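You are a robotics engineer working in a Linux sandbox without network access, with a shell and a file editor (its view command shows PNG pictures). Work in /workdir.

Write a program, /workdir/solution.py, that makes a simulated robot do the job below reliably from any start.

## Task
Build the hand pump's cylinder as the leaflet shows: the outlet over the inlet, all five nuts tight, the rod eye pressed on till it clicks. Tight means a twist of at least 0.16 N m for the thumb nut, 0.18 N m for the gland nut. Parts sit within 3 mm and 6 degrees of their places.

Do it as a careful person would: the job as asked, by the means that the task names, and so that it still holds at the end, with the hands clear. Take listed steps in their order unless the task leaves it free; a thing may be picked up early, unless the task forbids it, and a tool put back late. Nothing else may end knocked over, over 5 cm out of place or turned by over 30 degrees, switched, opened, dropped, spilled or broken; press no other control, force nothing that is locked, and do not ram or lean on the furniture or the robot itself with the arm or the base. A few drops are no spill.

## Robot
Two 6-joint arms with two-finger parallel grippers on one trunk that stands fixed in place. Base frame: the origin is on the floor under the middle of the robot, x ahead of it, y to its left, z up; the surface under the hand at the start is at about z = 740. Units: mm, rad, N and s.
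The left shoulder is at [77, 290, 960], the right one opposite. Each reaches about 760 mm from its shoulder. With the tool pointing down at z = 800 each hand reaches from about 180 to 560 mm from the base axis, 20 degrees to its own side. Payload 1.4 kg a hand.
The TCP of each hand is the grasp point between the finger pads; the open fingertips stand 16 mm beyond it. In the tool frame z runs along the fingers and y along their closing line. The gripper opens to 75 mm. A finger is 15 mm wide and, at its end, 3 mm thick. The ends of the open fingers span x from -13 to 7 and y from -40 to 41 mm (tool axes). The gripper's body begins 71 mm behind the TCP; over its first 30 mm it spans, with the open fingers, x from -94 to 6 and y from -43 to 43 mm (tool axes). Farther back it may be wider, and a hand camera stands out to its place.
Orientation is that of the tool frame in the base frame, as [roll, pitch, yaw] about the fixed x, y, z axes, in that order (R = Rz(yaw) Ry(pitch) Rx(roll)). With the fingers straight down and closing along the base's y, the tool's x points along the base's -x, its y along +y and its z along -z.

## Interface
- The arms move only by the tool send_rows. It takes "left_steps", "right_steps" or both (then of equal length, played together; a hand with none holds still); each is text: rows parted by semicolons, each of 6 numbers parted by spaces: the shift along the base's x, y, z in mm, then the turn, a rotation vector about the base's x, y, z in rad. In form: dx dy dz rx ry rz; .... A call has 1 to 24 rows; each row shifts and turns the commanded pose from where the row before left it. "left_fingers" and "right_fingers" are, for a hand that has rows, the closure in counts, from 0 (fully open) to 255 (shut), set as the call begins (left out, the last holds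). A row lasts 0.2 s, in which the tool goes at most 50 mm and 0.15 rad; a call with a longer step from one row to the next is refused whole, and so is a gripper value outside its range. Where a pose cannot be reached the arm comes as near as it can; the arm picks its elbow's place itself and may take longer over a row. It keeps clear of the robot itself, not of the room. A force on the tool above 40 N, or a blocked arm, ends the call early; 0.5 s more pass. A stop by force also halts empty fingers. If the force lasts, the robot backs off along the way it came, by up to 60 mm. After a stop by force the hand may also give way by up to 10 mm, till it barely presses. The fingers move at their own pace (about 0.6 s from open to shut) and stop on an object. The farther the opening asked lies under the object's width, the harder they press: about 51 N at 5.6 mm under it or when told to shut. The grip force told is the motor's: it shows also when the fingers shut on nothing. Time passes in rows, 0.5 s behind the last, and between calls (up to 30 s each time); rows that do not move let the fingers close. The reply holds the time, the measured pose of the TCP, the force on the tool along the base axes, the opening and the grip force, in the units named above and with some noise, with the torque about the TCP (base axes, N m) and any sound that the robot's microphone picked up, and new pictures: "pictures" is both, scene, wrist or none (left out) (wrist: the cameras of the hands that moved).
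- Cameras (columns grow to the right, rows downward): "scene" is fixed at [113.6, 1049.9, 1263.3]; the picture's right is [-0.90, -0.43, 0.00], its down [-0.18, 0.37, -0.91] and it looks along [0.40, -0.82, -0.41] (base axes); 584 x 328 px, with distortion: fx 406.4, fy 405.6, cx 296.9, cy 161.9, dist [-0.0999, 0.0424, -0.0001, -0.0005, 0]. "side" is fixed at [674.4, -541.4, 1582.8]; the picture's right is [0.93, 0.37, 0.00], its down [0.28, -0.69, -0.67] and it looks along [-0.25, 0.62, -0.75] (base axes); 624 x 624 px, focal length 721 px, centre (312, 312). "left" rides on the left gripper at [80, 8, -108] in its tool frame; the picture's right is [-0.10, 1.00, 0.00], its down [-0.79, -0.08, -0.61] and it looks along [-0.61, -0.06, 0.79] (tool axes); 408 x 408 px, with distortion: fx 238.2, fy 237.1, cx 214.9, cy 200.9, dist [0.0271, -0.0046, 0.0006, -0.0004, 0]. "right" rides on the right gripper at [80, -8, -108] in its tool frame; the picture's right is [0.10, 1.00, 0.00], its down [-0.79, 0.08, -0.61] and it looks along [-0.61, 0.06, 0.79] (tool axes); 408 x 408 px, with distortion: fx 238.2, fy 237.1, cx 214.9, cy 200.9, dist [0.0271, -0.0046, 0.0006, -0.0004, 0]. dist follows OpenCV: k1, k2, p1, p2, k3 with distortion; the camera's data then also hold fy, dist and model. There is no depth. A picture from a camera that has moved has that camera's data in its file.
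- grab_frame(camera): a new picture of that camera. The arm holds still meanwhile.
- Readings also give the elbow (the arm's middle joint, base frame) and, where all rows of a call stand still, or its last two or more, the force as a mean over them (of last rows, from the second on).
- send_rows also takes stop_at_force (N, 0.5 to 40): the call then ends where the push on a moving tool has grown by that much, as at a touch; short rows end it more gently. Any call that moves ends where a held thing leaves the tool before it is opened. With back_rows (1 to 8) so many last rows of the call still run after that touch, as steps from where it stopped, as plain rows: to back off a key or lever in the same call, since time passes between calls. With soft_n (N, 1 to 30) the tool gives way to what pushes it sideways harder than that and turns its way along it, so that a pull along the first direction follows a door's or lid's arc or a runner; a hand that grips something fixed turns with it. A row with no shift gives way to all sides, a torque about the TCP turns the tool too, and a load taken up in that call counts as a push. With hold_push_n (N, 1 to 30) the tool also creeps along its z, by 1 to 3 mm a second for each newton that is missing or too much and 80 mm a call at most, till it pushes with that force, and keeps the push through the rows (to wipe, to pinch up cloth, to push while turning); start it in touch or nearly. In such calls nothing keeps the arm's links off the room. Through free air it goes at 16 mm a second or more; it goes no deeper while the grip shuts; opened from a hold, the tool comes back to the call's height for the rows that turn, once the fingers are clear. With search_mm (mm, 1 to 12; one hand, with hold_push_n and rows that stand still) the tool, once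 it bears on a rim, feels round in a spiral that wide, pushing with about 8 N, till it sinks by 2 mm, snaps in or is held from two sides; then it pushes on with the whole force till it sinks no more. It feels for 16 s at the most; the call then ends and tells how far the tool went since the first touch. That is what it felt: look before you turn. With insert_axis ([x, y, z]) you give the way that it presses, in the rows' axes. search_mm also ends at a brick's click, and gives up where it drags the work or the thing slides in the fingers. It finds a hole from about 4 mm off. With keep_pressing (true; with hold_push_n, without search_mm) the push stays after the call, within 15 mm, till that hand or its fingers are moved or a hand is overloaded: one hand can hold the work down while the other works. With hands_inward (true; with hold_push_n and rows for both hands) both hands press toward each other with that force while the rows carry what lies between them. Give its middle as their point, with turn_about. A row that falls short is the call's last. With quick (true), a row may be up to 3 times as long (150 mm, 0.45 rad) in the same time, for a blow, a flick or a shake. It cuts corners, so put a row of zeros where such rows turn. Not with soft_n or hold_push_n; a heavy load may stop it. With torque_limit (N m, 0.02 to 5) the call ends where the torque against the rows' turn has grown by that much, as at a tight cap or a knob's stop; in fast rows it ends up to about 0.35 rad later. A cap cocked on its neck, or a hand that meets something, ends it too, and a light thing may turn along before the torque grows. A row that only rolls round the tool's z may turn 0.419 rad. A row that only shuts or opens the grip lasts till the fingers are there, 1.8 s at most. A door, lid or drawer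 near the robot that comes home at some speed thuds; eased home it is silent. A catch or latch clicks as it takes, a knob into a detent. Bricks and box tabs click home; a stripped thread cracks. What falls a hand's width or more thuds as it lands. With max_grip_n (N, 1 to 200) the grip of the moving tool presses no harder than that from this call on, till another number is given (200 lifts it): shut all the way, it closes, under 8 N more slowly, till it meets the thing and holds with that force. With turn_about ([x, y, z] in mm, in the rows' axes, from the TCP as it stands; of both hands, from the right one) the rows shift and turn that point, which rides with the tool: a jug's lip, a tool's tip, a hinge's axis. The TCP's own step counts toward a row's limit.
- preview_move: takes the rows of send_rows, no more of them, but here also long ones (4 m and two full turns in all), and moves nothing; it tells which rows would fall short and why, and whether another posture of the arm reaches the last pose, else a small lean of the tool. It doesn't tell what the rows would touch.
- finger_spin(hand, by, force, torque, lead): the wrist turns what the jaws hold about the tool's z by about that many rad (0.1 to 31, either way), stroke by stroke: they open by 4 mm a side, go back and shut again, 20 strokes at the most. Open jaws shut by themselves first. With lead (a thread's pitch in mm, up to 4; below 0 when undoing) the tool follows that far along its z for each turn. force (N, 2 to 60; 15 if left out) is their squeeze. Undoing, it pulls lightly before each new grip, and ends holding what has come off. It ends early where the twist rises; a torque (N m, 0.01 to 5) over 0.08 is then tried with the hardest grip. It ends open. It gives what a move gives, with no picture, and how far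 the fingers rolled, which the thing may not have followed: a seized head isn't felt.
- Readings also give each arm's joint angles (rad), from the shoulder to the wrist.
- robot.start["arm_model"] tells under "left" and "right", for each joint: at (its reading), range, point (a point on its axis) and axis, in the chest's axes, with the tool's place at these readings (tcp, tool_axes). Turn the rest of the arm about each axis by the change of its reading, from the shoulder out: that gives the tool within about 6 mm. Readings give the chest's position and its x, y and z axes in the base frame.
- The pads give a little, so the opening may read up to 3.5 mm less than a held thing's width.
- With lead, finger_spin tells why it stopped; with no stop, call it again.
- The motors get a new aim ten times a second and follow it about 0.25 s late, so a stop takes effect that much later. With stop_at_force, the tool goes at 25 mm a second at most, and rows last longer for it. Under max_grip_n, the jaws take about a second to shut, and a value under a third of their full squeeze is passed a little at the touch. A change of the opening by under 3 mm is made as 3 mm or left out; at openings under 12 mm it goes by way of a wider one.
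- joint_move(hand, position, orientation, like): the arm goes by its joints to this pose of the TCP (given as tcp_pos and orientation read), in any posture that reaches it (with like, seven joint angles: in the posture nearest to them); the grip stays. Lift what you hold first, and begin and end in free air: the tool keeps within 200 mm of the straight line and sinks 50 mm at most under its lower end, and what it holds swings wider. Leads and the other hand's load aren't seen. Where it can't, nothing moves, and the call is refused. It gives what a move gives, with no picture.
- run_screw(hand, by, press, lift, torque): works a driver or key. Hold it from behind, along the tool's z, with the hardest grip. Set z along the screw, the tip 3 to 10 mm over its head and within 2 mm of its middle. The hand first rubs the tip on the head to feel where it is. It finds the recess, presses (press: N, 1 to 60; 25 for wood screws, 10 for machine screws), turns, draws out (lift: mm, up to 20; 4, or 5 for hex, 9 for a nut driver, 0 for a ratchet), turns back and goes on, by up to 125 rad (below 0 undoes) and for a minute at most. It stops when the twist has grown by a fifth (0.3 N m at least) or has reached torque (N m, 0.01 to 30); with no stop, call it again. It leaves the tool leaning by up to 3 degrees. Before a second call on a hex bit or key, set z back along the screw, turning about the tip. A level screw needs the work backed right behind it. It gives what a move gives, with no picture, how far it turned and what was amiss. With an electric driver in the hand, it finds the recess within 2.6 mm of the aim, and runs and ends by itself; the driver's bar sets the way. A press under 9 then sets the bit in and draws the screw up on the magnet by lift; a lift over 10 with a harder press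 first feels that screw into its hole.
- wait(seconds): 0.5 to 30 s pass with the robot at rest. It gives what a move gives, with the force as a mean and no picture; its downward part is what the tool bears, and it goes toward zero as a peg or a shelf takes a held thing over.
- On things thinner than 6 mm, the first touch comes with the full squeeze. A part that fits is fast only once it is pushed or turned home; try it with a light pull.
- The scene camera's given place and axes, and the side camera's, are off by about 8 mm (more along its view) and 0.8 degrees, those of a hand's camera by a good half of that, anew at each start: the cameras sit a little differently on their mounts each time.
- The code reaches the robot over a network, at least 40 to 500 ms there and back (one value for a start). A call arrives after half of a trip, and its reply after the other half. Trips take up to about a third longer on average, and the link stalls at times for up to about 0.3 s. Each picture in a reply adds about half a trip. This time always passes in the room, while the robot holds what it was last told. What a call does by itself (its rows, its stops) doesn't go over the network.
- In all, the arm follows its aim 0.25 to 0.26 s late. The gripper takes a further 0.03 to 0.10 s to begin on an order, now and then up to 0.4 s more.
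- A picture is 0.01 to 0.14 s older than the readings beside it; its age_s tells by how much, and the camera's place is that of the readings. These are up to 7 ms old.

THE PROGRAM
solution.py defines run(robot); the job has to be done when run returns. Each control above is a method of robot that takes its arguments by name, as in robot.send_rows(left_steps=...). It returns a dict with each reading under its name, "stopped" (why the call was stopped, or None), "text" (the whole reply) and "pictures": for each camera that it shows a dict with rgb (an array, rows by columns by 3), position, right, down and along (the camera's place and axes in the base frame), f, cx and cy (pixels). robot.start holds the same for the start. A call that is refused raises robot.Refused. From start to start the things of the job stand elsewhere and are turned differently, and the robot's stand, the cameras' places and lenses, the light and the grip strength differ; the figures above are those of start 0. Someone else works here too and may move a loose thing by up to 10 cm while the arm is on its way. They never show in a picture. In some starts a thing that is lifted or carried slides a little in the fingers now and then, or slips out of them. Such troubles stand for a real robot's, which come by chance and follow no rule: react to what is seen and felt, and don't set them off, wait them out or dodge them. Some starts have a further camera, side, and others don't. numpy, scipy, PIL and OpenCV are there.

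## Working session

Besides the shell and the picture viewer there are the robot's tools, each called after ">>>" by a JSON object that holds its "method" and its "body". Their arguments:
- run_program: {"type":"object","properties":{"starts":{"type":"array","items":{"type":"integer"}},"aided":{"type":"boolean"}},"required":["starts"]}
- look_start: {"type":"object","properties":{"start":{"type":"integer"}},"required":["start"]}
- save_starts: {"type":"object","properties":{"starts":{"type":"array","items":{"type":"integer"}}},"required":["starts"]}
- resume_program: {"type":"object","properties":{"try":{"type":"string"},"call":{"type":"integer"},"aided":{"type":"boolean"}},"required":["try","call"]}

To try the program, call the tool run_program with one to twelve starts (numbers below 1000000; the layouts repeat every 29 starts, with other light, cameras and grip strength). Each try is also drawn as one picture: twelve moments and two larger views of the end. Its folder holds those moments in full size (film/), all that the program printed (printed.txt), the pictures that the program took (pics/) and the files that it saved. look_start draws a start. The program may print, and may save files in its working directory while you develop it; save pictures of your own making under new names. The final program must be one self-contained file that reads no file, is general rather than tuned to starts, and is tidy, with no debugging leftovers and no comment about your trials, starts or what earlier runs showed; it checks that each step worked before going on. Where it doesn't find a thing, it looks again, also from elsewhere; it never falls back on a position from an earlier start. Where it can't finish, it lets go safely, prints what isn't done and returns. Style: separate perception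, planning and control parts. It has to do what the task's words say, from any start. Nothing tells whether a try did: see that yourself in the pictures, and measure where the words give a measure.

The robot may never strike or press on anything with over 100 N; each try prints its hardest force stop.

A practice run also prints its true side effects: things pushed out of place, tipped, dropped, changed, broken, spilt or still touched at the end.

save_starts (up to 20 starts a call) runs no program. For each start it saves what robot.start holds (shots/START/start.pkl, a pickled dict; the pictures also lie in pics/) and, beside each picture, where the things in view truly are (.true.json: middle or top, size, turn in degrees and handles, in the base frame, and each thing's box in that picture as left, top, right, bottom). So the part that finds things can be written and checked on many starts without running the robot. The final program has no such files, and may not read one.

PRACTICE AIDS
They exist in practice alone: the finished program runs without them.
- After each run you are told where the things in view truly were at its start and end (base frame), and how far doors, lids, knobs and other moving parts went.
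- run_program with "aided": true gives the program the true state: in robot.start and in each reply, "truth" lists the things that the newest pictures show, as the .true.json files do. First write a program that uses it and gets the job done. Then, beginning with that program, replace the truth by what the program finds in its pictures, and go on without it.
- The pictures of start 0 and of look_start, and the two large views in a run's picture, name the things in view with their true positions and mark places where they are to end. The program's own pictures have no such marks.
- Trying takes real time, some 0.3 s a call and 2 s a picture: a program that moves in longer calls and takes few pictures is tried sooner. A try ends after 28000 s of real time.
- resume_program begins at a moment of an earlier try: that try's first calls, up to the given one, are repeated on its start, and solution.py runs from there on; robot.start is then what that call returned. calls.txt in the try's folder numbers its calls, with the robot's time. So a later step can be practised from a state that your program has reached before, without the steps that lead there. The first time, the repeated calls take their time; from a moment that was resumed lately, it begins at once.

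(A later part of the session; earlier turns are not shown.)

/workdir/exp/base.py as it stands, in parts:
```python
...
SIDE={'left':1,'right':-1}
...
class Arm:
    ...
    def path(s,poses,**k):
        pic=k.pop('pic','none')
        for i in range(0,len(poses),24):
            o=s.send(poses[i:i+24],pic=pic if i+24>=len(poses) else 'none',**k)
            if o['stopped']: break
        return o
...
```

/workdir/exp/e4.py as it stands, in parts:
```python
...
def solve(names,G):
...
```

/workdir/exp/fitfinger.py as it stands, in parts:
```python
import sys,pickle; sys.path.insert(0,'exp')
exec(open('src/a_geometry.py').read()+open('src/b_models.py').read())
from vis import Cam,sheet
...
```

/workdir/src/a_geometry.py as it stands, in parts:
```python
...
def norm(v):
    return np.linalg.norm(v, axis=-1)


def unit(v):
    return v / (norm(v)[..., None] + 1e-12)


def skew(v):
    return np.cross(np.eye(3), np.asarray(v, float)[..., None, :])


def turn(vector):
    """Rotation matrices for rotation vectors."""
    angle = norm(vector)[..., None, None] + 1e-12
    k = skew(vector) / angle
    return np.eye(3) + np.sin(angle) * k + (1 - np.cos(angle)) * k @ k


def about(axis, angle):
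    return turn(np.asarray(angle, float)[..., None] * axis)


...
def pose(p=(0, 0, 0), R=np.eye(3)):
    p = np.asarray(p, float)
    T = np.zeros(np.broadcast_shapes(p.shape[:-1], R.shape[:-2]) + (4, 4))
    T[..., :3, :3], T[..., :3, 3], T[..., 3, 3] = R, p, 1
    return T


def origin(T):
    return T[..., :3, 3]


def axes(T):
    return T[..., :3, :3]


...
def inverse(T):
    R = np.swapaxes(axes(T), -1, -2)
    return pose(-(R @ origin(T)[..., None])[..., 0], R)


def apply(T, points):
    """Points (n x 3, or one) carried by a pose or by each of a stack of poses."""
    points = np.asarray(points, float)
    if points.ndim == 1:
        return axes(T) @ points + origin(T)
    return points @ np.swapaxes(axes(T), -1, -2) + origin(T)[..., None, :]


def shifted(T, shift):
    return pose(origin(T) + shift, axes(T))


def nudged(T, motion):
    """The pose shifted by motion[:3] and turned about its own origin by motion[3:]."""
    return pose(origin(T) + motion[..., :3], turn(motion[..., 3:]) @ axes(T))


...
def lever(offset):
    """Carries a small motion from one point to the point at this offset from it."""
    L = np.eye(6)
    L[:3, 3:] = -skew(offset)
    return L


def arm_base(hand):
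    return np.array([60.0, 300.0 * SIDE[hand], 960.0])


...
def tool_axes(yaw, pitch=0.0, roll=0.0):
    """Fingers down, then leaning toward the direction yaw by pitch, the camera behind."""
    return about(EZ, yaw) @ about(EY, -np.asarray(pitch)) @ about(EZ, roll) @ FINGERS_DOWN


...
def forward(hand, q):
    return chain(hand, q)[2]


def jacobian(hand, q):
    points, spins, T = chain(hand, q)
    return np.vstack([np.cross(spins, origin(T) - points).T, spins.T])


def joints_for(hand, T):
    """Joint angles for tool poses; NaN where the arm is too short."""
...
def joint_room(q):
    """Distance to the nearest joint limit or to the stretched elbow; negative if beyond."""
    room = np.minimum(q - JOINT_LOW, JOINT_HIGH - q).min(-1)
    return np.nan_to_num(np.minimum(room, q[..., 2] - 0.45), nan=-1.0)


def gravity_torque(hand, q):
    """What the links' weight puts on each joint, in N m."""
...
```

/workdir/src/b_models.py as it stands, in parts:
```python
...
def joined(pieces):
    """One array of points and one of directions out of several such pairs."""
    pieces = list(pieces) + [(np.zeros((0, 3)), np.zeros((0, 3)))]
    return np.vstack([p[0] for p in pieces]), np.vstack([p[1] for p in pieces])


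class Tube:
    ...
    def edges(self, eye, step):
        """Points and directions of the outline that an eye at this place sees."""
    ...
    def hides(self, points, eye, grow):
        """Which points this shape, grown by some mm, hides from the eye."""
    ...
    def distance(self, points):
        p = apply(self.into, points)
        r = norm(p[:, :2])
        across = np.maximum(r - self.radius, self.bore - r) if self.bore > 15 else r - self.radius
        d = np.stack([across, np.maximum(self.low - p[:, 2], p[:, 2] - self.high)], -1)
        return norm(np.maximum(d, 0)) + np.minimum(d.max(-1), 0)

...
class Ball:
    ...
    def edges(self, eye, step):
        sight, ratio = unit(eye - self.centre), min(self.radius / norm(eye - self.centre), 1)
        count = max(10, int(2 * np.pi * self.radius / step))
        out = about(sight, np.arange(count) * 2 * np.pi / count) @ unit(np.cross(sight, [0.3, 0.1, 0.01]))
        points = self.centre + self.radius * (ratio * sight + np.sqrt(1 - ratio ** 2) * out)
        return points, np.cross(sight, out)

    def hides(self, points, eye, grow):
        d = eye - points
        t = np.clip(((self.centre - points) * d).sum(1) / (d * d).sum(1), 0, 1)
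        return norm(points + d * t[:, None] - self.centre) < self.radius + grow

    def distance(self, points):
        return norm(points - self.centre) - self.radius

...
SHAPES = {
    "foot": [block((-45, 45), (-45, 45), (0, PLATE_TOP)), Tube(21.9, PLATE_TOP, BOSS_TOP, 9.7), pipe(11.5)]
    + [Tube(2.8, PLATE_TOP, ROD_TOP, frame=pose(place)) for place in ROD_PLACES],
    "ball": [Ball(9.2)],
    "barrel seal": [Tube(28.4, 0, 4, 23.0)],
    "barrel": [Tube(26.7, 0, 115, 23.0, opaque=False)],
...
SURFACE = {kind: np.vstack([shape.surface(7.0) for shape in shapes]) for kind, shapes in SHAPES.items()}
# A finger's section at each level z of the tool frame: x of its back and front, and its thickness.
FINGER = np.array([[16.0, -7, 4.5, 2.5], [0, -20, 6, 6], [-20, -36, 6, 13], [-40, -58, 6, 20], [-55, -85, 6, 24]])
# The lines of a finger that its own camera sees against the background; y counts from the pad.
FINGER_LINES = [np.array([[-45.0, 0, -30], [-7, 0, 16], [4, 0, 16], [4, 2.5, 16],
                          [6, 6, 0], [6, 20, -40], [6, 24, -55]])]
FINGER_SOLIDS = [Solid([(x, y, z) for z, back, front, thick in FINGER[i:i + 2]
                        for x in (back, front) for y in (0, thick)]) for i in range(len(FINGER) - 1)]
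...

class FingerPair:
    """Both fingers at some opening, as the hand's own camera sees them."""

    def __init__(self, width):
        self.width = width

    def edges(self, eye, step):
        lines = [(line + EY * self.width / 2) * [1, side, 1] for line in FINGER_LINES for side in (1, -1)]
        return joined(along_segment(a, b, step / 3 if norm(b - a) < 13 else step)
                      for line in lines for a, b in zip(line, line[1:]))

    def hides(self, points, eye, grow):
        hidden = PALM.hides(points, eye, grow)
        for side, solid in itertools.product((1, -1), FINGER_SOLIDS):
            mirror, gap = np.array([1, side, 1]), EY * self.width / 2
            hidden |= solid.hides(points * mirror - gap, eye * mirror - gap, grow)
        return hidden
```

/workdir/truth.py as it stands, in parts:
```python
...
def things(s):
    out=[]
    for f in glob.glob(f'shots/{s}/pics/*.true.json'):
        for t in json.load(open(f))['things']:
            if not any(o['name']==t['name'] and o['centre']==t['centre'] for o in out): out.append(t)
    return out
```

View /workdir/v/a.png

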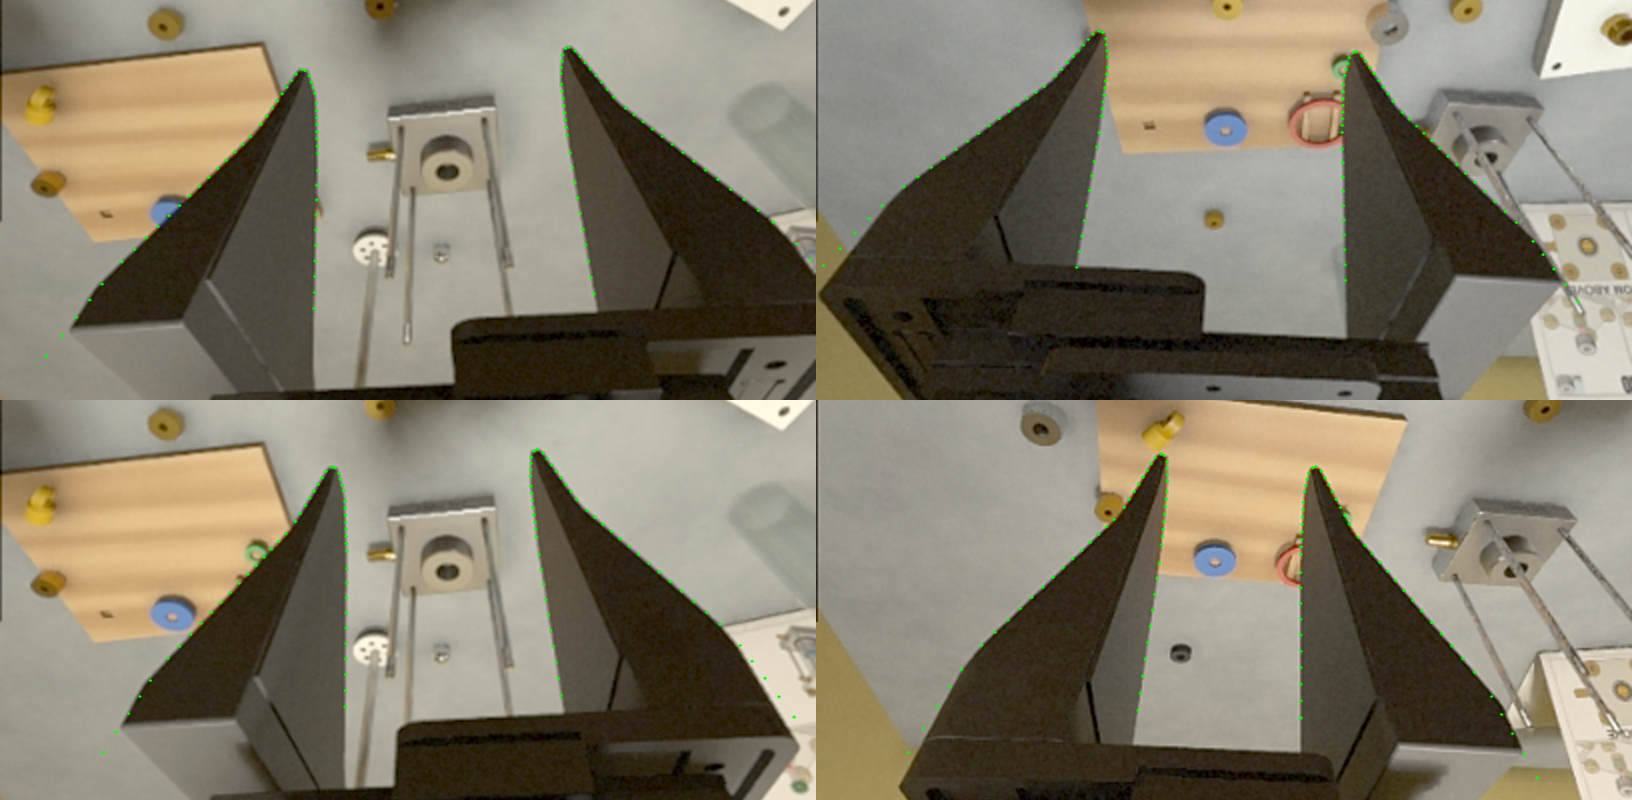

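```bash
cd /workdir && python - <<'EOF'
s=open('src/b_models.py').read()
a=s.index("FINGER = np.array");b=s.index("FINGER_SOLIDS =")
s=s[:a]+'''FINGER = np.array([[16.0, -6, 5, 2.7], [2, -18.6, 5, 5.2], [-11, -30, 5, 7.6],
                   [-40, -58, 5.3, 19.5], [-55, -88, 6, 24]])
# The line of a finger that its own camera sees against the background; y counts from the pad.
FINGER_LINE = np.array([[-47.0, 2.0, -29.6], [-18.6, 0.15, 1.9], [-5.6, 0.1, 15.8], [4.3, 0.15, 16.1],
                        [4.95, 2.7, 16.5], [5.1, 7.6, -11.3], [5.3, 22.3, -47.2]])
'''+s[b:]
s=s.replace("for line in FINGER_LINES for side in (1, -1)]","for side in (1, -1)]").replace("[(line + EY * self.width / 2)","[(FINGER_LINE + EY * self.width / 2)")
open('src/b_models.py','w').write(s)
EOF
cat > src/c_estimate.py <<'EOF'

# ======================================================================================
# Perception: pictures, outlines laid on their edges, and the filter
# ======================================================================================

Reading = namedtuple("Reading", "joints slack width")  # slack: each joint's side of its backlash
Outline = namedtuple("Outline", "points directions")
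Fit = namedtuple("Fit", "motion information pull quality count surprise")
DIRECTIONS = 12


def sample(image, pixels):
    pixels = pixels.astype(np.float32)
    return cv2.remap(image, pixels[..., 0], pixels[..., 1], cv2.INTER_LINEAR, borderMode=cv2.BORDER_REPLICATE)


class View:
    """A hand camera's picture with the readings that go with it."""

    def __init__(self, hand, picture, reading):
        self.hand, self.reading, self.rgb = hand, reading, np.asarray(picture["rgb"])
        self.focal = np.array([picture["f"], picture.get("fy", picture["f"])])
        self.centre = np.array([picture["cx"], picture["cy"]])
        self.distortion = np.array(picture.get("dist", np.zeros(5)), float)
        self.size = np.array(self.rgb.shape[1::-1])
        self.smooth = cv2.GaussianBlur(self.rgb.astype(np.float32), (0, 0), 0.6)
        self.grain = float(np.median(self.contrast(self.smooth[:, 1:], self.smooth[:, :-1])))
        self._maps = None

    @staticmethod
    def contrast(a, b):
        return norm(a - b) / ((a + b).mean(-1) / 2 + 25)

    def strength(self, contrast):
        """From 0 for the picture's grain to 1 for a clear edge."""
        return np.clip((contrast - 1.5 * self.grain) / (0.07 + 1.5 * self.grain), 0, 1)

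    def pixels(self, camera, points):
        local = (points - origin(camera)) @ axes(camera)
        depth = np.maximum(local[..., 2], 1)
        x, y = local[..., 0] / depth, local[..., 1] / depth
        r = np.minimum(x * x + y * y, 3)
        k1, k2, p1, p2, k3 = self.distortion
        gain = 1 + r * (k1 + r * (k2 + r * k3))
        bent = np.stack([x * gain + 2 * p1 * x * y + p2 * (r + 2 * x * x),
                         y * gain + p1 * (r + 2 * y * y) + 2 * p2 * x * y], -1)
        return bent * self.focal + self.centre

    def on_plane(self, camera, pixels, z):
        """Where the rays of these pixels meet the level plane at height z."""
        matrix = np.array([[self.focal[0], 0, self.centre[0]], [0, self.focal[1], self.centre[1]], [0, 0, 1]])
        flat = cv2.undistortPoints(np.asarray(pixels, float).reshape(-1, 1, 2), matrix, self.distortion)[:, 0]
        rays = np.c_[flat, np.ones(len(flat))] @ axes(camera).T
        return origin(camera) + rays * ((z - camera[2, 3]) / np.minimum(rays[:, 2], -1e-3))[:, None]

    def inside(self, pixels, border=4):
        return ((pixels > border) & (pixels < self.size - 1 - border)).all(-1)

    def projected(self, camera, outline):
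        """An outline's pixels, and the normals to it in the picture."""
        pixels = self.pixels(camera, outline.points)
        along = unit(self.pixels(camera, outline.points + 0.1 * outline.directions) - pixels)
        return pixels, np.c_[along[:, 1], -along[:, 0]]

    def flow(self, camera, points, pivot):
        """How the points' pixels move with a small motion about the pivot: n x 2 x 6."""
        here = self.pixels(camera, points)
        shift = np.stack([(self.pixels(camera, points + 0.01 * e) - here) / 0.01 for e in np.eye(3)], -1)
        return np.concatenate([shift, -shift @ skew(points - pivot)], -1)

    def edge_maps(self):
        """For each direction of a normal, how well an edge with that normal passes each pixel."""
        if self._maps is None:
            image = cv2.GaussianBlur(self.smooth, (0, 0), 0.7)
            level = image.mean(2, keepdims=True) + 25
            gx, gy = (cv2.Sobel(image, -1, *order) / 6 / level for order in ((1, 0), (0, 1)))
            angles = np.arange(DIRECTIONS) * np.pi / DIRECTIONS
            slopes = np.stack([norm(gx * np.cos(a) + gy * np.sin(a)) for a in angles])
            alignment = (slopes / (slopes.max(0) + 1e-6)) ** 4
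            self._maps = (255 * self.strength(slopes) * alignment).astype(np.uint8)
        return self._maps

    def edge_score(self, pixels, normals):
        """The mean edge evidence under outlines (the last but one axis runs along each)."""
        slot = np.round(np.arctan2(normals[..., 1], normals[..., 0]) / np.pi * DIRECTIONS).astype(int)
        at = np.clip(np.round(pixels).astype(int), 0, self.size - 1)
        return self.edge_maps()[slot % DIRECTIONS, at[..., 1], at[..., 0]].mean(-1) / 255

    def nearest_edges(self, pixels, normals, reach):
        """For each pixel the offset along its normal to the likeliest edge, and that edge's strength."""
        steps = np.arange(-reach - 1, reach + 1.01, 0.5)
        grid = pixels[:, None] + normals[:, None] * steps[:, None]
        along = np.c_[-normals[:, 1], normals[:, 0]][:, None]
        profile = sum(sample(self.smooth, grid + k * along) for k in (-1, 0, 1)) / 3
        slope = norm(profile[:, 2:] - profile[:, :-2])
        contrast = self.contrast(profile[:, 2:], profile[:, :-2])[:, 1:-1]
        peak = (slope[:, 1:-1] >= slope[:, :-2]) & (slope[:, 1:-1] > slope[:, 2:])
        merit = peak * np.minimum(contrast, 0.3) ** 0.7 * np.exp(-0.5 * (steps[2:-2] / (0.6 * reach)) ** 2)
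        row, best = np.arange(len(pixels)), merit.argmax(1)
        a, b, c = (slope[row, best + k] for k in range(3))
        offset = steps[2:-2][best] + 0.25 * (a - c) / np.minimum(a - 2 * b + c, -1e-6)
        strength = self.strength(contrast[row, best]) * (merit[row, best] > 0)
        return np.where(strength > 0, offset, 0), strength


def moved(outline, pivot, motion):
    R = turn(motion[3:])
    return Outline((outline.points - pivot) @ R.T + pivot + motion[:3], outline.directions @ R.T)


def coarse_motions(view, camera, outline, pivot, spread, count, budget=6000):
    """The best few motions of an outline on a grid that covers three sigmas of the spread."""
    every = 1 + len(outline.points) // 150
    outline = Outline(outline.points[::every], outline.directions[::every])
    pixels, normals = view.projected(camera, outline)
    values, vectors = np.linalg.eigh(spread)
    root = vectors * np.sqrt(np.maximum(values, 0))
    flow = view.flow(camera, outline.points, pivot) @ root
    across = (flow * normals[..., None]).sum(1)
    values, vectors = np.linalg.eigh(across.T @ across / len(across))
    sigma, cell = np.sqrt(np.maximum(values, 1e-9)), 0.9
    while np.prod(2 * (3.2 * sigma // cell) + 1) > 2 * budget:
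        cell *= 1.1
    ticks = [np.arange(-(3.2 * s // cell), 3.2 * s // cell + 1) * cell / s for s in sigma]
    grid = np.stack(np.meshgrid(*ticks), -1).reshape(-1, 6)
    grid = grid[norm(grid) < 3.6]
    shifts = (grid @ vectors.T @ flow.reshape(-1, 6).T).reshape(len(grid), -1, 2)
    score = view.edge_score(pixels + shifts, normals) - 0.008 * (grid ** 2).sum(1)
    motions = []
    while len(motions) < count and np.isfinite(score.max()):
        best = score.argmax()
        motions.append(root @ vectors @ grid[best])
        score[norm((grid - grid[best]) * sigma) < 2.5 * cell] = -np.inf
    return motions


def refined(view, camera, outline, pivot, spread, motion):
    """Lays an outline on the nearest edges, starting from a motion; the spread is the prior."""
    prior = np.linalg.inv(spread + np.diag([1e-4] * 3 + [1e-9] * 3))
    for reach in (3.5, 2.5, 2.0, 1.5):
        here = moved(outline, pivot, motion)
        pixels, normals = view.projected(camera, here)
        offset, strength = view.nearest_edges(pixels, normals, reach)
        J = (view.flow(camera, here.points, pivot + motion[:3]) * normals[..., None]).sum(1)
        step = np.zeros(6)
        for _ in range(4):
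            weight = strength / (1 + ((offset - J @ step) / (0.3 * reach)) ** 2) / 0.6 ** 2
            information, pull = J.T @ (J * weight[:, None]), J.T @ (weight * (offset + J @ motion))
            step = np.linalg.solve(information + prior, pull) - motion
        motion = motion + step
    quality = np.mean(strength * np.exp(-0.5 * ((offset - J @ step) / 0.7) ** 2))
    return Fit(motion, information, pull, quality, len(offset), motion @ prior @ motion)


class Calibration:
    """How an arm truly stands, given what its motors read."""

    BASE, OFFSET, LOCAL, BACKLASH, SAG, MOUNT = (slice(6 * k, 6 * k + 6) for k in range(6))
    MEAN = np.r_[np.zeros(4), -0.012, np.zeros(13), -0.0031, -0.0007, -0.0007, -0.0012, -0.002, -0.0018,
                 0, 0, 0, 0.004, 0, 0, np.zeros(6)]
    SIGMA = np.r_[10, 10, 10, 0.005, 0.012, 0.005, 0.012, 0.012, 0.012, 0.045, 0.035, 0.035,
                  np.full(6, 0.0016), np.full(6, 0.0008), 1e-5, 0.001, 0.001, 0.004, 0.004, 1e-5,
                  6, 5, 6, 0.005, 0.005, 0.005]

    def __init__(self, hand, slots, mount):
        self.hand, self.slots, self.nominal_mount = hand, slots, mount
        self.values = self.MEAN.copy()
        self.last_joints = np.zeros(6)

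    def base(self):
        centre = pose(arm_base(self.hand))
        return nudged(centre, self.values[self.BASE]) @ inverse(centre)

    def mount(self):
        return nudged(self.nominal_mount, self.values[self.MOUNT])

    def offsets(self, q, slack):
        v = self.values
        return (v[self.OFFSET] + v[self.LOCAL] + v[self.BACKLASH] * slack
                + v[self.SAG] * gravity_torque(self.hand, q))

    def tool(self, q, slack=0.0):
        """The tool's true pose at these readings."""
        return self.base() @ forward(self.hand, q + self.offsets(q, slack))

    def joints(self, T):
        """The readings at which the tool truly has this pose, with the backlash at its middle."""
        q = joints_for(self.hand, inverse(self.base()) @ T)
        return q - self.offsets(q - self.values[self.OFFSET], 0.0)

    def tool_gradient(self, reading):
        """How the tool's true pose changes with the values: 6 x 36."""
        q = reading.joints
        J = jacobian(self.hand, q + self.offsets(q, reading.slack))
        return np.hstack([lever(origin(forward(self.hand, q)) - arm_base(self.hand)), J, J, J * reading.slack,
                          J * gravity_torque(self.hand, q), np.zeros((6, 6))])


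class Thing:
    """A part with its pose in the frame of its carrier: a hand's name, another thing, or None."""

    def __init__(self, kind, slots, shapes=None):
        self.kind, self.slots, self.shapes = kind, slots, shapes or SHAPES[kind]
        self.carrier, self.local, self.surface = None, pose(), SURFACE.get(kind)


class World:
    """A Kalman filter over both arms' errors and the poses of all things."""

    ARM_SLOTS, MOST_THINGS = 36, 20

    def __init__(self, mounts):
        self.arms = {hand: Calibration(hand, slice(i * self.ARM_SLOTS, (i + 1) * self.ARM_SLOTS), mounts[hand])
                     for i, hand in enumerate(SIDE)}
        self.things, self.readings = [], {}
        self.covariance = np.zeros((2 * self.ARM_SLOTS + 6 * self.MOST_THINGS,) * 2)
        for arm in self.arms.values():
            self.forget(arm.slots, np.diag(arm.SIGMA ** 2))

    def forget(self, slots, covariance):
        self.covariance[slots, :] = self.covariance[:, slots] = 0
        self.covariance[slots, slots] = covariance

    def add(self, kind, T, shift, tilt, spin=0.0):
        used = {thing.slots.start for thing in self.things}
        start = next(s for s in range(2 * self.ARM_SLOTS, len(self.covariance), 6) if s not in used)
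        self.things.append(Thing(kind, slice(start, start + 6)))
        self.place(self.things[-1], T, shift, tilt, spin)
        return self.things[-1]

    def place(self, thing, T, shift, tilt, spin=0.0, carrier=None):
        """Sets a pose anew; the sigmas are along and about the carrier's axes."""
        thing.carrier, thing.local = carrier, T
        self.forget(thing.slots, np.diag(np.r_[shift * np.ones(3), tilt, tilt, spin] ** 2))

    def loosen(self, thing, shift, tilt=0.0, spin=0.0):
        self.covariance[thing.slots, thing.slots] += np.diag(np.r_[shift * np.ones(3), tilt, tilt, spin] ** 2)

    def every(self, kind):
        return [thing for thing in self.things if thing.kind == kind]

    def the(self, kind):
        return self.every(kind)[0]

    def held_by(self, hand):
        return [thing for thing in self.things if thing.carrier == hand]

    def note(self, hand, reading):
        """Takes a new reading; what was learnt of an arm's local error fades as it moves on."""
        arm, self.readings[hand] = self.arms[hand], reading
        keep = np.exp(-0.05 - norm(reading.joints - arm.last_joints) / 0.8)
        local = np.arange(arm.slots.start, arm.slots.stop)[arm.LOCAL]
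        arm.last_joints = reading.joints
        arm.values[arm.LOCAL] *= keep
        self.covariance[local, :] *= keep
        self.covariance[:, local] *= keep
        self.covariance[local, local] += (1 - keep ** 2) * arm.SIGMA[arm.LOCAL] ** 2

    def pose_of(self, body):
        """The pose of a thing, of a hand's tool, or of the base (None)."""
        if isinstance(body, Thing):
            return self.pose_of(body.carrier) @ body.local
        return pose() if body is None else self.arms[body].tool(*self.readings[body][:2])

    def camera_of(self, view):
        arm = self.arms[view.hand]
        return arm.tool(*view.reading[:2]) @ arm.mount()

    def gradient(self, body, pivot):
        """How a body moves about the pivot with the filter's state."""
        G = np.zeros((6, len(self.covariance)))
        if isinstance(body, Thing):
            G = self.gradient(body.carrier, pivot)
            into_base = np.kron(np.eye(2), axes(self.pose_of(body.carrier)))
            G[:, body.slots] += lever(pivot - origin(self.pose_of(body))) @ into_base
        elif body is not None:
            arm = self.arms[body]
            G[:, arm.slots] = lever(pivot - origin(self.pose_of(body))) @ arm.tool_gradient(self.readings[body])
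        return G

    def gradient_in_view(self, view, body, pivot):
        """The same, as the view's camera sees it."""
        arm, G = self.arms[view.hand], self.gradient(body, pivot) - self.gradient(view.hand, pivot)
        into_base = np.kron(np.eye(2), axes(self.pose_of(view.hand)))
        G[:, arm.slots][:, arm.MOUNT] -= lever(pivot - origin(self.camera_of(view))) @ into_base
        return G

    def outline(self, view, shapes, T, own=None, spacing=3.5):
        """The outline of shapes at a pose, without what the fingers or other things hide."""
        camera, tool = self.camera_of(view), self.arms[view.hand].tool(*view.reading[:2])
        eye = apply(inverse(T), origin(camera))
        step = max(norm(eye), 90) / view.focal[0] * spacing
        pieces = [shape.edges(eye, step) for shape in shapes]
        points, directions = joined(pieces)
        source = np.repeat(np.arange(len(pieces)), [len(piece[0]) for piece in pieces])
        shown = view.inside(view.pixels(camera, apply(T, points)))
        for k, shape in enumerate(shapes):
            if shown.any() and len(shapes) > 1:
                shown[shown] &= (source[shown] == k) | ~shape.hides(points[shown], eye, -0.4)
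        points, directions = apply(T, points[shown]), directions[shown] @ axes(T).T
        screens = [(thing.shapes, self.pose_of(thing), 0.8 if thing.carrier == view.hand else -0.8)
                   for thing in self.things if thing is not own]
        screens.append(([FingerPair(view.reading.width)], tool, 0.3 if own in self.held_by(view.hand) else 1.5))
        for screen, frame, grow in screens if own != view.hand else screens[:-1]:
            into = inverse(frame)
            for shape in screen if len(points) else ():
                shown = ~shape.hides(apply(into, points), apply(into, origin(camera)), grow)
                points, directions = points[shown], directions[shown]
        return Outline(points, directions)

    def match(self, view, shapes, T, spread, own=None, tries=2):
        """The best fit of shapes near a pose, or None if too little of them is in sight."""
        camera, outline = self.camera_of(view), self.outline(view, shapes, T, own)
        if len(outline.points) < 10:
            return None
        fits = []
        for motion in coarse_motions(view, camera, outline, origin(T), spread, tries):
            if norm(motion[:3]) + 50 * norm(motion[3:]) > 3:
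                there = self.outline(view, shapes, nudged(T, motion), own)
                outline = moved(there, origin(T) + motion[:3], -motion)
            if len(outline.points) >= 10:
                fits.append(refined(view, camera, outline, origin(T), spread, motion))
        return max(fits, key=lambda fit: fit.quality - 0.006 * fit.surprise, default=None)

    def correct(self, G, information, pull):
        """The filter's update for a measurement of G times the state's error."""
        cross = self.covariance @ G.T
        gain = cross @ np.linalg.inv(np.eye(len(G)) + information @ G @ cross)
        self.covariance -= gain @ information @ cross.T
        self.covariance = (self.covariance + self.covariance.T) / 2
        change = gain @ pull
        for arm in self.arms.values():
            arm.values += change[arm.slots]
        for thing in self.things:
            thing.local = nudged(thing.local, change[thing.slots])

    def measure(self, view, body, least=0.4):
        """Fits a thing (or the hand's own fingers) in a view, and learns from a good fit."""
        T = self.pose_of(body)
        shapes = body.shapes if isinstance(body, Thing) else [FingerPair(view.reading.width)]
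        size = np.ptp(body.surface, axis=0).max() / 2 if isinstance(body, Thing) else 200.0
        sight = origin(T) - origin(self.camera_of(view))
        pixel = norm(sight) / view.focal[0]
        blur = np.diag([(0.1 + 0.15 * pixel) ** 2] * 3 + [(0.002 + 0.3 * pixel / size) ** 2] * 3)
        blur[:3, :3] += np.outer(sight, sight) * (0.3 * pixel / size) ** 2
        G = self.gradient_in_view(view, body, origin(T))
        fit = self.match(view, shapes, T, G @ self.covariance @ G.T + blur, body)
        if fit and fit.quality > least and fit.surprise < 25:
            damping = np.linalg.inv(np.eye(6) + fit.information @ blur)
            self.correct(G, damping @ fit.information, damping @ fit.pull)
        return fit

    def observe(self, view, fingers=False):
        """Learns from all things in a view, the large and near ones first; gives their fits."""
        self.note(view.hand, view.reading)
        if fingers:
            self.measure(view, view.hand, 0.55)
        eye = origin(self.camera_of(view))
        ranked = sorted(self.things, key=lambda thing: norm(origin(self.pose_of(thing)) - eye)
                        / np.ptp(thing.surface, axis=0).max())
        return {thing: self.measure(view, thing) for thing in ranked if thing.carrier not in set(SIDE) - {view.hand}}

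EOF
cat > exp/lib.py <<'EOF'
import sys,pickle,glob,time,json,os
for _f in sorted(glob.glob('/workdir/src/*.py')): exec(compile(open(_f).read(),_f,'exec'))
from PIL import Image
np.set_printoptions(precision=2,suppress=True,linewidth=170)
NAME={'valve ball':'ball','barrel seal':'barrel seal','clear barrel':'barrel','pump piston':'piston','valve disc':'disc','cylinder head':'head','gland seal':'gland seal','rubber buffer':'buffer','thumb nut':'thumb nut','gland nut':'gland nut','rod eye':'eye','cylinder foot':'foot','parts board':'board'}
def true_things(truth):
    out=[]
    for t in truth:
        k=NAME.get(t['name'])
        if not k: continue
        T=pose([*t['centre'][:2],t['foot_top_z'][0]],about(EZ,np.radians(t['yaw'])))
        if k=='board': T[2,3]=740
        if k in('foot','head'): T=T@pose([-12.5,0,0])
        if not any(o[0]==k and norm(origin(o[1])-origin(T))<.1 for o in out): out.append((k,T,t))
    return out
def shot_truth(s): return true_things([t for f in glob.glob(f'/workdir/shots/{s}/pics/*.true.json') for t in json.load(open(f))['things']])
def sheet(ims,cols,name='/workdir/v/a.png'):
    h=max(i.shape[0] for i in ims);w=max(i.shape[1] for i in ims);W=np.zeros((h*((len(ims)+cols-1)//cols),w*cols,3),np.uint8)
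    for i,im in enumerate(ims): W[(i//cols)*h:(i//cols)*h+im.shape[0],(i%cols)*w:(i%cols)*w+im.shape[1]]=im
    Image.fromarray(W).save(name)
def overlay(W,v,k=2,gamma=.7,fingers=True):
    im=cv2.resize((255*(v.rgb/255.)**gamma).astype(np.uint8),None,fx=k,fy=k,interpolation=cv2.INTER_CUBIC);cam=W.camera_of(v)
    for t in W.things+[v.hand]*fingers:
        o=W.outline(v,t.shapes if t!=v.hand else [FingerPair(v.reading.width)],W.pose_of(t),t)
        for u in v.pixels(cam,o.points): cv2.circle(im,tuple((((u+.5)*k-.5)*16).astype(int)),10,(0,255,0),-1,cv2.LINE_AA,4)
    return im
def read_pose(o,h): return pose(o[h+'_tcp_pos'],Rotation.from_euler('xyz',o[h+'_orientation']).as_matrix())
EOF
cat > exp/t1.py <<'EOF'
import sys; sys.path.insert(0,'exp')
from lib import *
MOUNTS={'left':pose([79.3,7.8,-108.1],turn(np.array([-0.4965,-0.5472,1.6017]))),'right':pose([79.3,-9.0,-108.0],turn(np.array([-0.5336,-0.4836,1.4156])))}
rng=np.random.default_rng(0)
for s in (0,4,6):
    d=pickle.load(open(f'runs/004_start{s}/log.pkl','rb'));W=World(MOUNTS);V=[];tr={}
    for k,T,t in shot_truth(s):
        if t['tilt'] or k=='eye': continue
        tr[W.add(k,shifted(T,np.r_[rng.normal(size=2)*2,0]),[3,3,.3],.002,.03)]=T
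    for e in d['log']:
        h=e['h']
        if h not in e['o']['pictures']: continue
        q=joints_for(h,read_pose(e['o'],h));V.append(View(h,e['o']['pictures'][h],Reading(q,np.tanh((joints_for(h,pose(e['p'],e['R']))-q)/.005),e['o'][h+'_grip_width'])))
    t0=time.time();Q={}
    for i,v in enumerate(V):
        W.note(v.hand,v.reading);ff=W.measure(v,v.hand,.55);F=W.observe(v)
        for t,f in F.items():
            if f: Q.setdefault(t.kind,[]).append((f.quality,f.surprise))
        if i<2: print(v.hand,round(v.grain,3),round(ff.quality,2),[(t.kind,f.quality.round(2).item(),int(f.surprise)) for t,f in F.items() if f])
    print('time/view',(time.time()-t0)/len(V))
    print({k:(np.percentile(np.array(q)[:,0],[10,50]).round(2).tolist(),np.percentile(np.array(q)[:,1],[50,90]).round().tolist()) for k,q in Q.items()})
    A=np.array([origin(T) for T in tr.values()]);B=np.array([origin(t.local) for t in tr]);R=Rotation.align_vectors((A-A.mean(0))*[1,1,0],(B-B.mean(0))*[1,1,0])[0]
    print((R.apply(B-B.mean(0))+A.mean(0)-A).T.round(1))
    for a in W.arms.values(): print((a.values*np.r_[1,1,1,[1e3]*27,1,1,1,[1e3]*3]).round(1).tolist())
    if s==4:
        ims=[]
        for v in (V[5],V[17]): W.observe(v);ims.append(overlay(W,v))
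        sheet(ims,2)
EOF
python exp/t1.py
```

```text
left 0.015 0.9 [('board', 0.97, 3), ('thumb nut', 0.91, 1), ('thumb nut', 0.94, 0), ('thumb nut', 0.79, 0)]
left 0.015 0.89 [('board', 0.94, 1), ('foot', 0.81, 3), ('barrel seal', 0.81, 0), ('disc', 0.71, 1), ('thumb nut', 0.92, 0), ('thumb nut', 0.97, 0), ('gland seal', 0.69, 2)]
time/view 0.28025753931565717
{'board': ([0.87, 0.94], [1.0, 3.0]), 'thumb nut': ([0.77, 0.91], [0.0, 1.0]), 'foot': ([0.75, 0.81], [2.0, 3.0]), 'barrel seal': ([0.66, 0.83], [0.0, 1.0]), 'disc': ([0.73, 0.79], [0.0, 0.0]), 'gland seal': ([0.48, 0.54], [1.0, 3.0]), 'head': ([0.78, 0.87], [1.0, 2.0]), 'piston': ([0.8, 0.87], [0.0, 1.0]), 'ball': ([0.62, 0.76], [0.0, 1.0]), 'barrel': ([0.35, 0.45], [1.0, 3.0]), 'gland nut': ([0.72, 0.85], [0.0, 1.0]), 'buffer': ([0.75, 0.81], [0.0, 1.0])}
[[ 1.1  0.2  0.6  0.7  0.8 -0.1 -2.   0.9 -0.7 -0.5 -0.  -1.  -0.5 -0.   0.5]
 [ 1.  -0.3  1.1  0.4 -0.5  1.1  2.1 -0.5 -0.7 -1.1 -0.6 -0.2 -1.4 -0.  -0.5]
 [ 0.1  0.2  0.   0.2  0.3  0.1 -0.8 -0.1  0.1  0.2 -0.1 -0.2 -0.1 -0.1 -0. ]]
[17.4, 0.5, -2.3, 0.9, -21.3, 1.2, -10.3, 15.6, -2.0, 80.4, -29.7, -23.8, -0.0, 0.1, -0.1, 0.1, 0.3, -0.1, -1.9, -0.6, -0.4, -1.4, -1.9, -1.6, 0.0, 0.3, 0.4, 9.2, 3.7, 0.0, 0.6, -1.0, 4.9, -0.9, 2.4, 2.7]
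[-7.5, -1.5, 1.6, -0.7, -9.6, -0.8, -2.6, 3.4, -2.9, -23.0, -15.5, -29.4, 0.2, -0.0, -0.2, -0.2, -0.3, 0.3, -2.7, -0.5, -0.4, -1.0, -2.1, -1.1, 0.0, 0.5, -0.0, 6.3, 4.0, 0.0, -1.8, 3.3, 10.8, -3.6, -1.0, -3.0]
left 0.016 0.89 [('board', 0.94, 1), ('thumb nut', 0.93, 0), ('ball', 0.7, 0)]
left 0.016 0.76 [('board', 0.95, 1), ('foot', 0.74, 1), ('barrel', 0.36, 0), ('barrel seal', 0.72, 0), ('disc', 0.73, 1), ('gland nut', 0.85, 1), ('thumb nut', 0.88, 0), ('buffer', 0.86, 0), ('thumb nut', 0.95, 1), ('gland seal', 0.69, 2), ('thumb nut', 0.64, 2), ('ball', 0.49, 1)]
time/view 0.2764570713043213
{'board': ([0.78, 0.86], [2.0, 5.0]), 'thumb nut': ([0.64, 0.86], [0.0, 1.0]), 'ball': ([0.49, 0.63], [0.0, 1.0]), 'foot': ([0.7, 0.75], [1.0, 3.0]), 'barrel': ([0.23, 0.37], [2.0, 7.0]), 'barrel seal': ([0.5, 0.63], [0.0, 1.0]), 'disc': ([0.7, 0.75], [1.0, 2.0]), 'gland nut': ([0.69, 0.83], [1.0, 1.0]), 'buffer': ([0.62, 0.71], [1.0, 1.0]), 'gland seal': ([0.48, 0.6], [1.0, 2.0]), 'piston': ([0.72, 0.75], [1.0, 3.0]), 'head': ([0.67, 0.74], [1.0, 2.0])}
[[ 0.1  0.5 -0.1  0.7  0.5 -1.1 -1.   0.5 -0.1  0.4 -0.4 -0.5  0.5  0.  -0.2]
 [ 0.5 -0.1  0.1  1.5 -0.4  1.   0.5 -0.2 -0.5 -0.6 -0.7 -0.5 -0.   0.2 -1. ]
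 [-0.3  0.7  0.3 -0.1  0.4 -0.  -1.3 -0.1 -0.1 -0.   0.3  0.1 -0.3  0.2  0.2]]
[-8.5, 1.1, 2.0, 0.4, -17.8, 1.4, -7.8, 11.5, -7.9, -23.0, -15.9, 16.1, 0.9, 0.5, 0.5, 0.7, 0.2, -0.2, -3.2, -0.2, -0.3, -0.9, -1.8, -1.5, 0.0, 0.6, -0.1, 6.4, 5.2, -0.0, 5.9, -0.7, 3.6, 0.9, 5.0, -2.2]
[5.0, 0.7, -1.9, 1.2, -24.8, 1.5, 7.2, 7.2, 2.4, 18.0, 23.0, -5.4, 0.1, 0.0, 0.0, 0.1, -0.1, 0.0, -3.4, -0.6, 0.0, -1.0, -2.6, -1.4, 0.0, 0.9, 0.3, 5.2, 4.5, -0.0, -8.3, 0.2, 7.3, -4.4, -4.9, -11.0]
left 0.016 0.91 [('board', 0.85, 7), ('ball', 0.79, 8)]
left 0.015 0.91 [('board', 0.91, 2), ('foot', 0.76, 2), ('head', 0.8, 2), ('barrel seal', 0.65, 0), ('gland nut', 0.26, 3), ('buffer', 0.78, 2), ('thumb nut', 0.78, 1), ('thumb nut', 0.87, 0), ('ball', 0.73, 2)]
time/view 0.2802939740094272
{'board': ([0.85, 0.91], [1.0, 3.0]), 'ball': ([0.5, 0.67], [1.0, 1.0]), 'foot': ([0.73, 0.76], [1.0, 3.0]), 'head': ([0.74, 0.84], [2.0, 3.0]), 'barrel seal': ([0.61, 0.7], [0.0, 1.0]), 'gland nut': ([0.7, 0.77], [1.0, 1.0]), 'buffer': ([0.68, 0.82], [0.0, 1.0]), 'thumb nut': ([0.7, 0.87], [0.0, 1.0]), 'piston': ([0.73, 0.81], [1.0, 2.0]), 'barrel': ([0.26, 0.38], [1.0, 4.0]), 'gland seal': ([0.44, 0.49], [0.0, 2.0]), 'disc': ([0.72, 0.75], [0.0, 0.0])}
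[[-0.2  0.7  1.3  0.3  0.7 -0.3 -2.3  0.3 -0.5  0.4 -0.1 -0.6 -0.   0.5 -0.2]
 [-0.2 -0.9  1.7  0.8 -1.   0.6  1.7 -0.3 -0.  -0.1 -0.5 -0.8  0.2 -0.  -1.3]
 [ 0.2  0.5 -0.   0.4  0.2  0.5 -0.3  0.2 -0.3 -0.5 -0.3 -0.2 -0.2 -0.  -0. ]]
[13.9, -7.7, -1.7, -0.7, -13.5, -0.0, 4.8, 6.6, -3.6, 66.5, 43.4, -55.3, -1.0, 0.1, 0.2, 0.2, 0.4, 0.8, -2.6, -0.5, -0.4, -1.4, -1.8, -1.8, 0.0, 0.3, 0.1, 8.5, 5.2, -0.0, -5.0, 4.4, -3.0, 0.2, -2.3, 4.2]
[6.5, -4.7, -1.5, 0.5, -7.6, 0.8, 2.7, -6.1, -1.5, 25.9, -5.5, 24.3, 0.3, -0.0, -0.0, 0.2, -0.7, 0.2, -3.4, -0.8, -0.3, -1.0, -2.5, -1.9, 0.0, 0.7, 0.1, 5.4, 3.6, 0.0, 2.0, 6.1, 1.8, -2.6, 0.9, -12.2]
```

```bash
cd /workdir && python - <<'EOF'
s=open('src/c_estimate.py').read()
s=s.replace("""np.r_[np.zeros(4), -0.012, np.zeros(13), -0.0031, -0.0007, -0.0007, -0.0012, -0.002, -0.0018,
                 0, 0, 0, 0.004, 0, 0, np.zeros(6)]""","""np.r_[np.zeros(4), -0.015, np.zeros(13), -0.0031, -0.0005, -0.0003, -0.0011, -0.0022, -0.0016,
                 0, 0.0006, 0.0002, 0.0065, 0.005, 0, np.zeros(6)]""").replace("0.001, 0.001, 0.004, 0.004, 1e-5","0.0006, 0.0006, 0.0025, 0.002, 1e-5").replace("10, 10, 10, 0.005, 0.012, 0.005,","10, 8, 5, 0.004, 0.01, 0.004,")
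open('src/c_estimate.py','w').write(s)
s=open('src/b_models.py').read()
s=s.replace('''

class FingerPair:''','''MOUNTS = {"left": pose([79.3, 7.8, -108.1], turn(np.array([-0.4965, -0.5472, 1.6017]))),
          "right": pose([79.3, -9.0, -108.0], turn(np.array([-0.5336, -0.4836, 1.4156])))}


def hand_spheres(hand, width):
    """The hand as spheres in the tool frame: rows of x, y, z and radius."""
    rows = []
    for z in np.r_[16:-12:-4.0, -16:-56:-6.5]:
        back, front, thick = (np.interp(-z, -FINGER[:, 0], FINGER[:, k]) for k in (1, 2, 3))
        rows += [(x, side * (width / 2 + y), z, 0) for x in np.linspace(back, front, int((front - back) / 7) + 2)
                 for y in (0, thick) for side in (1, -1)]
    half = max(46, width / 2 + 25)
    rows += [(x, y, z, 6) for x in np.linspace(-88, 0, 10) for y in np.linspace(6 - half, half - 6, 11)
             for z in (-62, -76, -90) if z == -62 or x in (-88, 0) or abs(y) > half - 7]
    rows += [(-45, 0, z, 34) for z in (-105, -130, -155, -180)]
    rows += [(x, 8 * SIDE[hand], -122, 9) for x in range(0, 70, 12)] + [(83, 8 * SIDE[hand], -116, 17)]
    return np.array(rows, float)


class FingerPair:''')
open('src/b_models.py','w').write(s)
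EOF
cat > exp/t2.py <<'EOF'
import sys; sys.path.insert(0,'exp')
from lib import *
S=hand_spheres('left',23);print(len(S))
def clear(T,w,F):
    S=hand_spheres('left',w);P=apply(inverse(F)@T,S[:,:3]);sh=P.shape[:-1];P=P.reshape(-1,3)
    d=np.min([s.distance(P) for s in SHAPES['foot'][2:]]+[SHAPES['foot'][0].distance(P),P[:,2]],0).reshape(sh)-S[:,3];return d.min(-1)
az=np.radians(np.arange(-180,180,10))
print('az  ',' '.join(f'{a:3.0f}' for a in np.degrees(az)))
for r in (300,340,380):
  for z in (790,860,925):
    for p in (-30,-42):
        T=pose([60+r,300,z],tool_axes(az,np.radians(p)))@pose([0,0,-12]);m=joint_room(joints_for('left',T))
        print(r,z,p,''.join('#' if v>.04 else '+' if v>0 else '.' for v in m))
az=np.radians(np.arange(-45,46,5))
print('ball; az',np.degrees(az))
for p in (-25,-30,-35,-40,-45,-50):
    T=pose([0,0,50],tool_axes(az,np.radians(p)))@pose([1,0,-12]);print(p,clear(T,23,pose()).round())
for h in (46,60,75):
  print('seal',h)
  for p in (-20,-30,-40,-50):
    T=pose([0,0,h],tool_axes(az,np.radians(p)))@pose([3,25.7,-14]);print(p,clear(T,8,pose()).round())
EOF
python exp/t2.py
```

```text
621
az   -180 -170 -160 -150 -140 -130 -120 -110 -100 -90 -80 -70 -60 -50 -40 -30 -20 -10   0  10  20  30  40  50  60  70  80  90 100 110 120 130 140 150 160 170
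300 790 -30 .....###########################....
300 790 -42 .....#########.........#########....
300 860 -30 .....#########.........#########....
300 860 -42 .....#######.............#######....
300 925 -30 .....######+.............+######....
300 925 -42 .....#####.................#####....
340 790 -30 ......#########.......#########.....
340 790 -42 .....#######+...........+#######....
340 860 -30 ......#######...........#######.....
340 860 -42 .....######...............######....
340 925 -30 ......#####...............#####.....
340 925 -42 .....#####.................#####....
380 790 -30 ......#######...........#######.....
380 790 -42 ......#####+.............+#####.....
380 860 -30 ......######.............######.....
380 860 -42 ......#####...............#####.....
380 925 -30 ......####.................####.....
380 925 -42 ......###+.................+###.....
ball; az [-45. -40. -35. -30. -25. -20. -15. -10.  -5.   0.   5.  10.  15.  20.  25.  30.  35.  40.  45.]
-25 [-9. -5. -8. -5. -6. -5. -8. -6. -8. -6. -8. -6. -8. -5. -6. -5. -8. -5. -9.]
-30 [-7. -4. -6. -5. -8. -5. -7. -4. -8. -6. -8. -4. -7. -5. -8. -5. -6. -4. -7.]
-35 [-7. -5. -6. -4. -5. -5. -9. -5. -4. -2. -4. -5. -9. -5. -5. -4. -6. -5. -7.]
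-40 [-8. -5. -8. -5. -7. -4. -4. -1. -1. -2. -1. -1. -4. -4. -7. -5. -8. -5. -8.]
-45 [-5. -3. -5. -3. -2. -2. -1. -1. -1. -0. -1. -1. -1. -2. -2. -3. -5. -3. -5.]
-50 [-1.  0. -0. -2.  2. -2. -1. -1. -2.  1. -2. -1. -1. -2.  2. -2. -0.  0. -1.]
seal 46
-20 [-6. -5. -5. -7. -6. -5. -8. -6. -5. -8. -4. -6. -7. -5. -5. -4. -5. -5. -6.]
-30 [-7. -6. -6. -6. -6. -3. -1. -1. -3. -7. -6. -5. -7. -6. -7. -5. -6. -6. -7.]
-40 [-7. -6. -7. -7. -6. -2. -1. -2. -1.  0. -2. -1. -4. -5. -7. -6. -7. -6. -7.]
-50 [-1. -1.  0.  1.  3.  0. -1. -2. -1.  0. -2. -1. -0. -1.  2.  0. -1. -1. -1.]
seal 60
-20 [-6. -5. -5. -7. -6. -5. -8. -6. -5. -8. -4. -6. -7. -5. -5. -4. -5. -5. -6.]
-30 [-7. -6. -6. -6. -6. -3. -1. -1. -3. -7. -6. -5. -7. -6. -7. -5. -6. -6. -7.]
-40 [-7. -6. -7. -7. -6. -2. -1. -2. -1.  0. -2. -1. -4. -5. -7. -6. -7. -6. -7.]
-50 [-1. -1.  0.  1.  3.  0. -1. -2. -1.  0. -2. -1. -0. -1.  2.  0. -1. -1. -1.]
seal 75
-20 [-6. -5. -5. -7. -6. -5. -8. -6. -5. -7. -4. -6. -7. -5. -5. -4. -5. -5. -6.]
-30 [-7. -6. -6. -6. -6. -3. -1. -1. -3. -7. -6. -5. -7. -6. -7. -5. -6. -6. -7.]
-40 [-7. -6. -7. -7. -6. -2. -1. -2. -1.  0. -2. -1. -4. -5. -7. -6. -7. -6. -7.]
-50 [-1. -1.  0.  1.  3.  0. -1. -2. -1.  0. -2. -1. -0. -1.  2.  0. -1. -1. -1.]
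```

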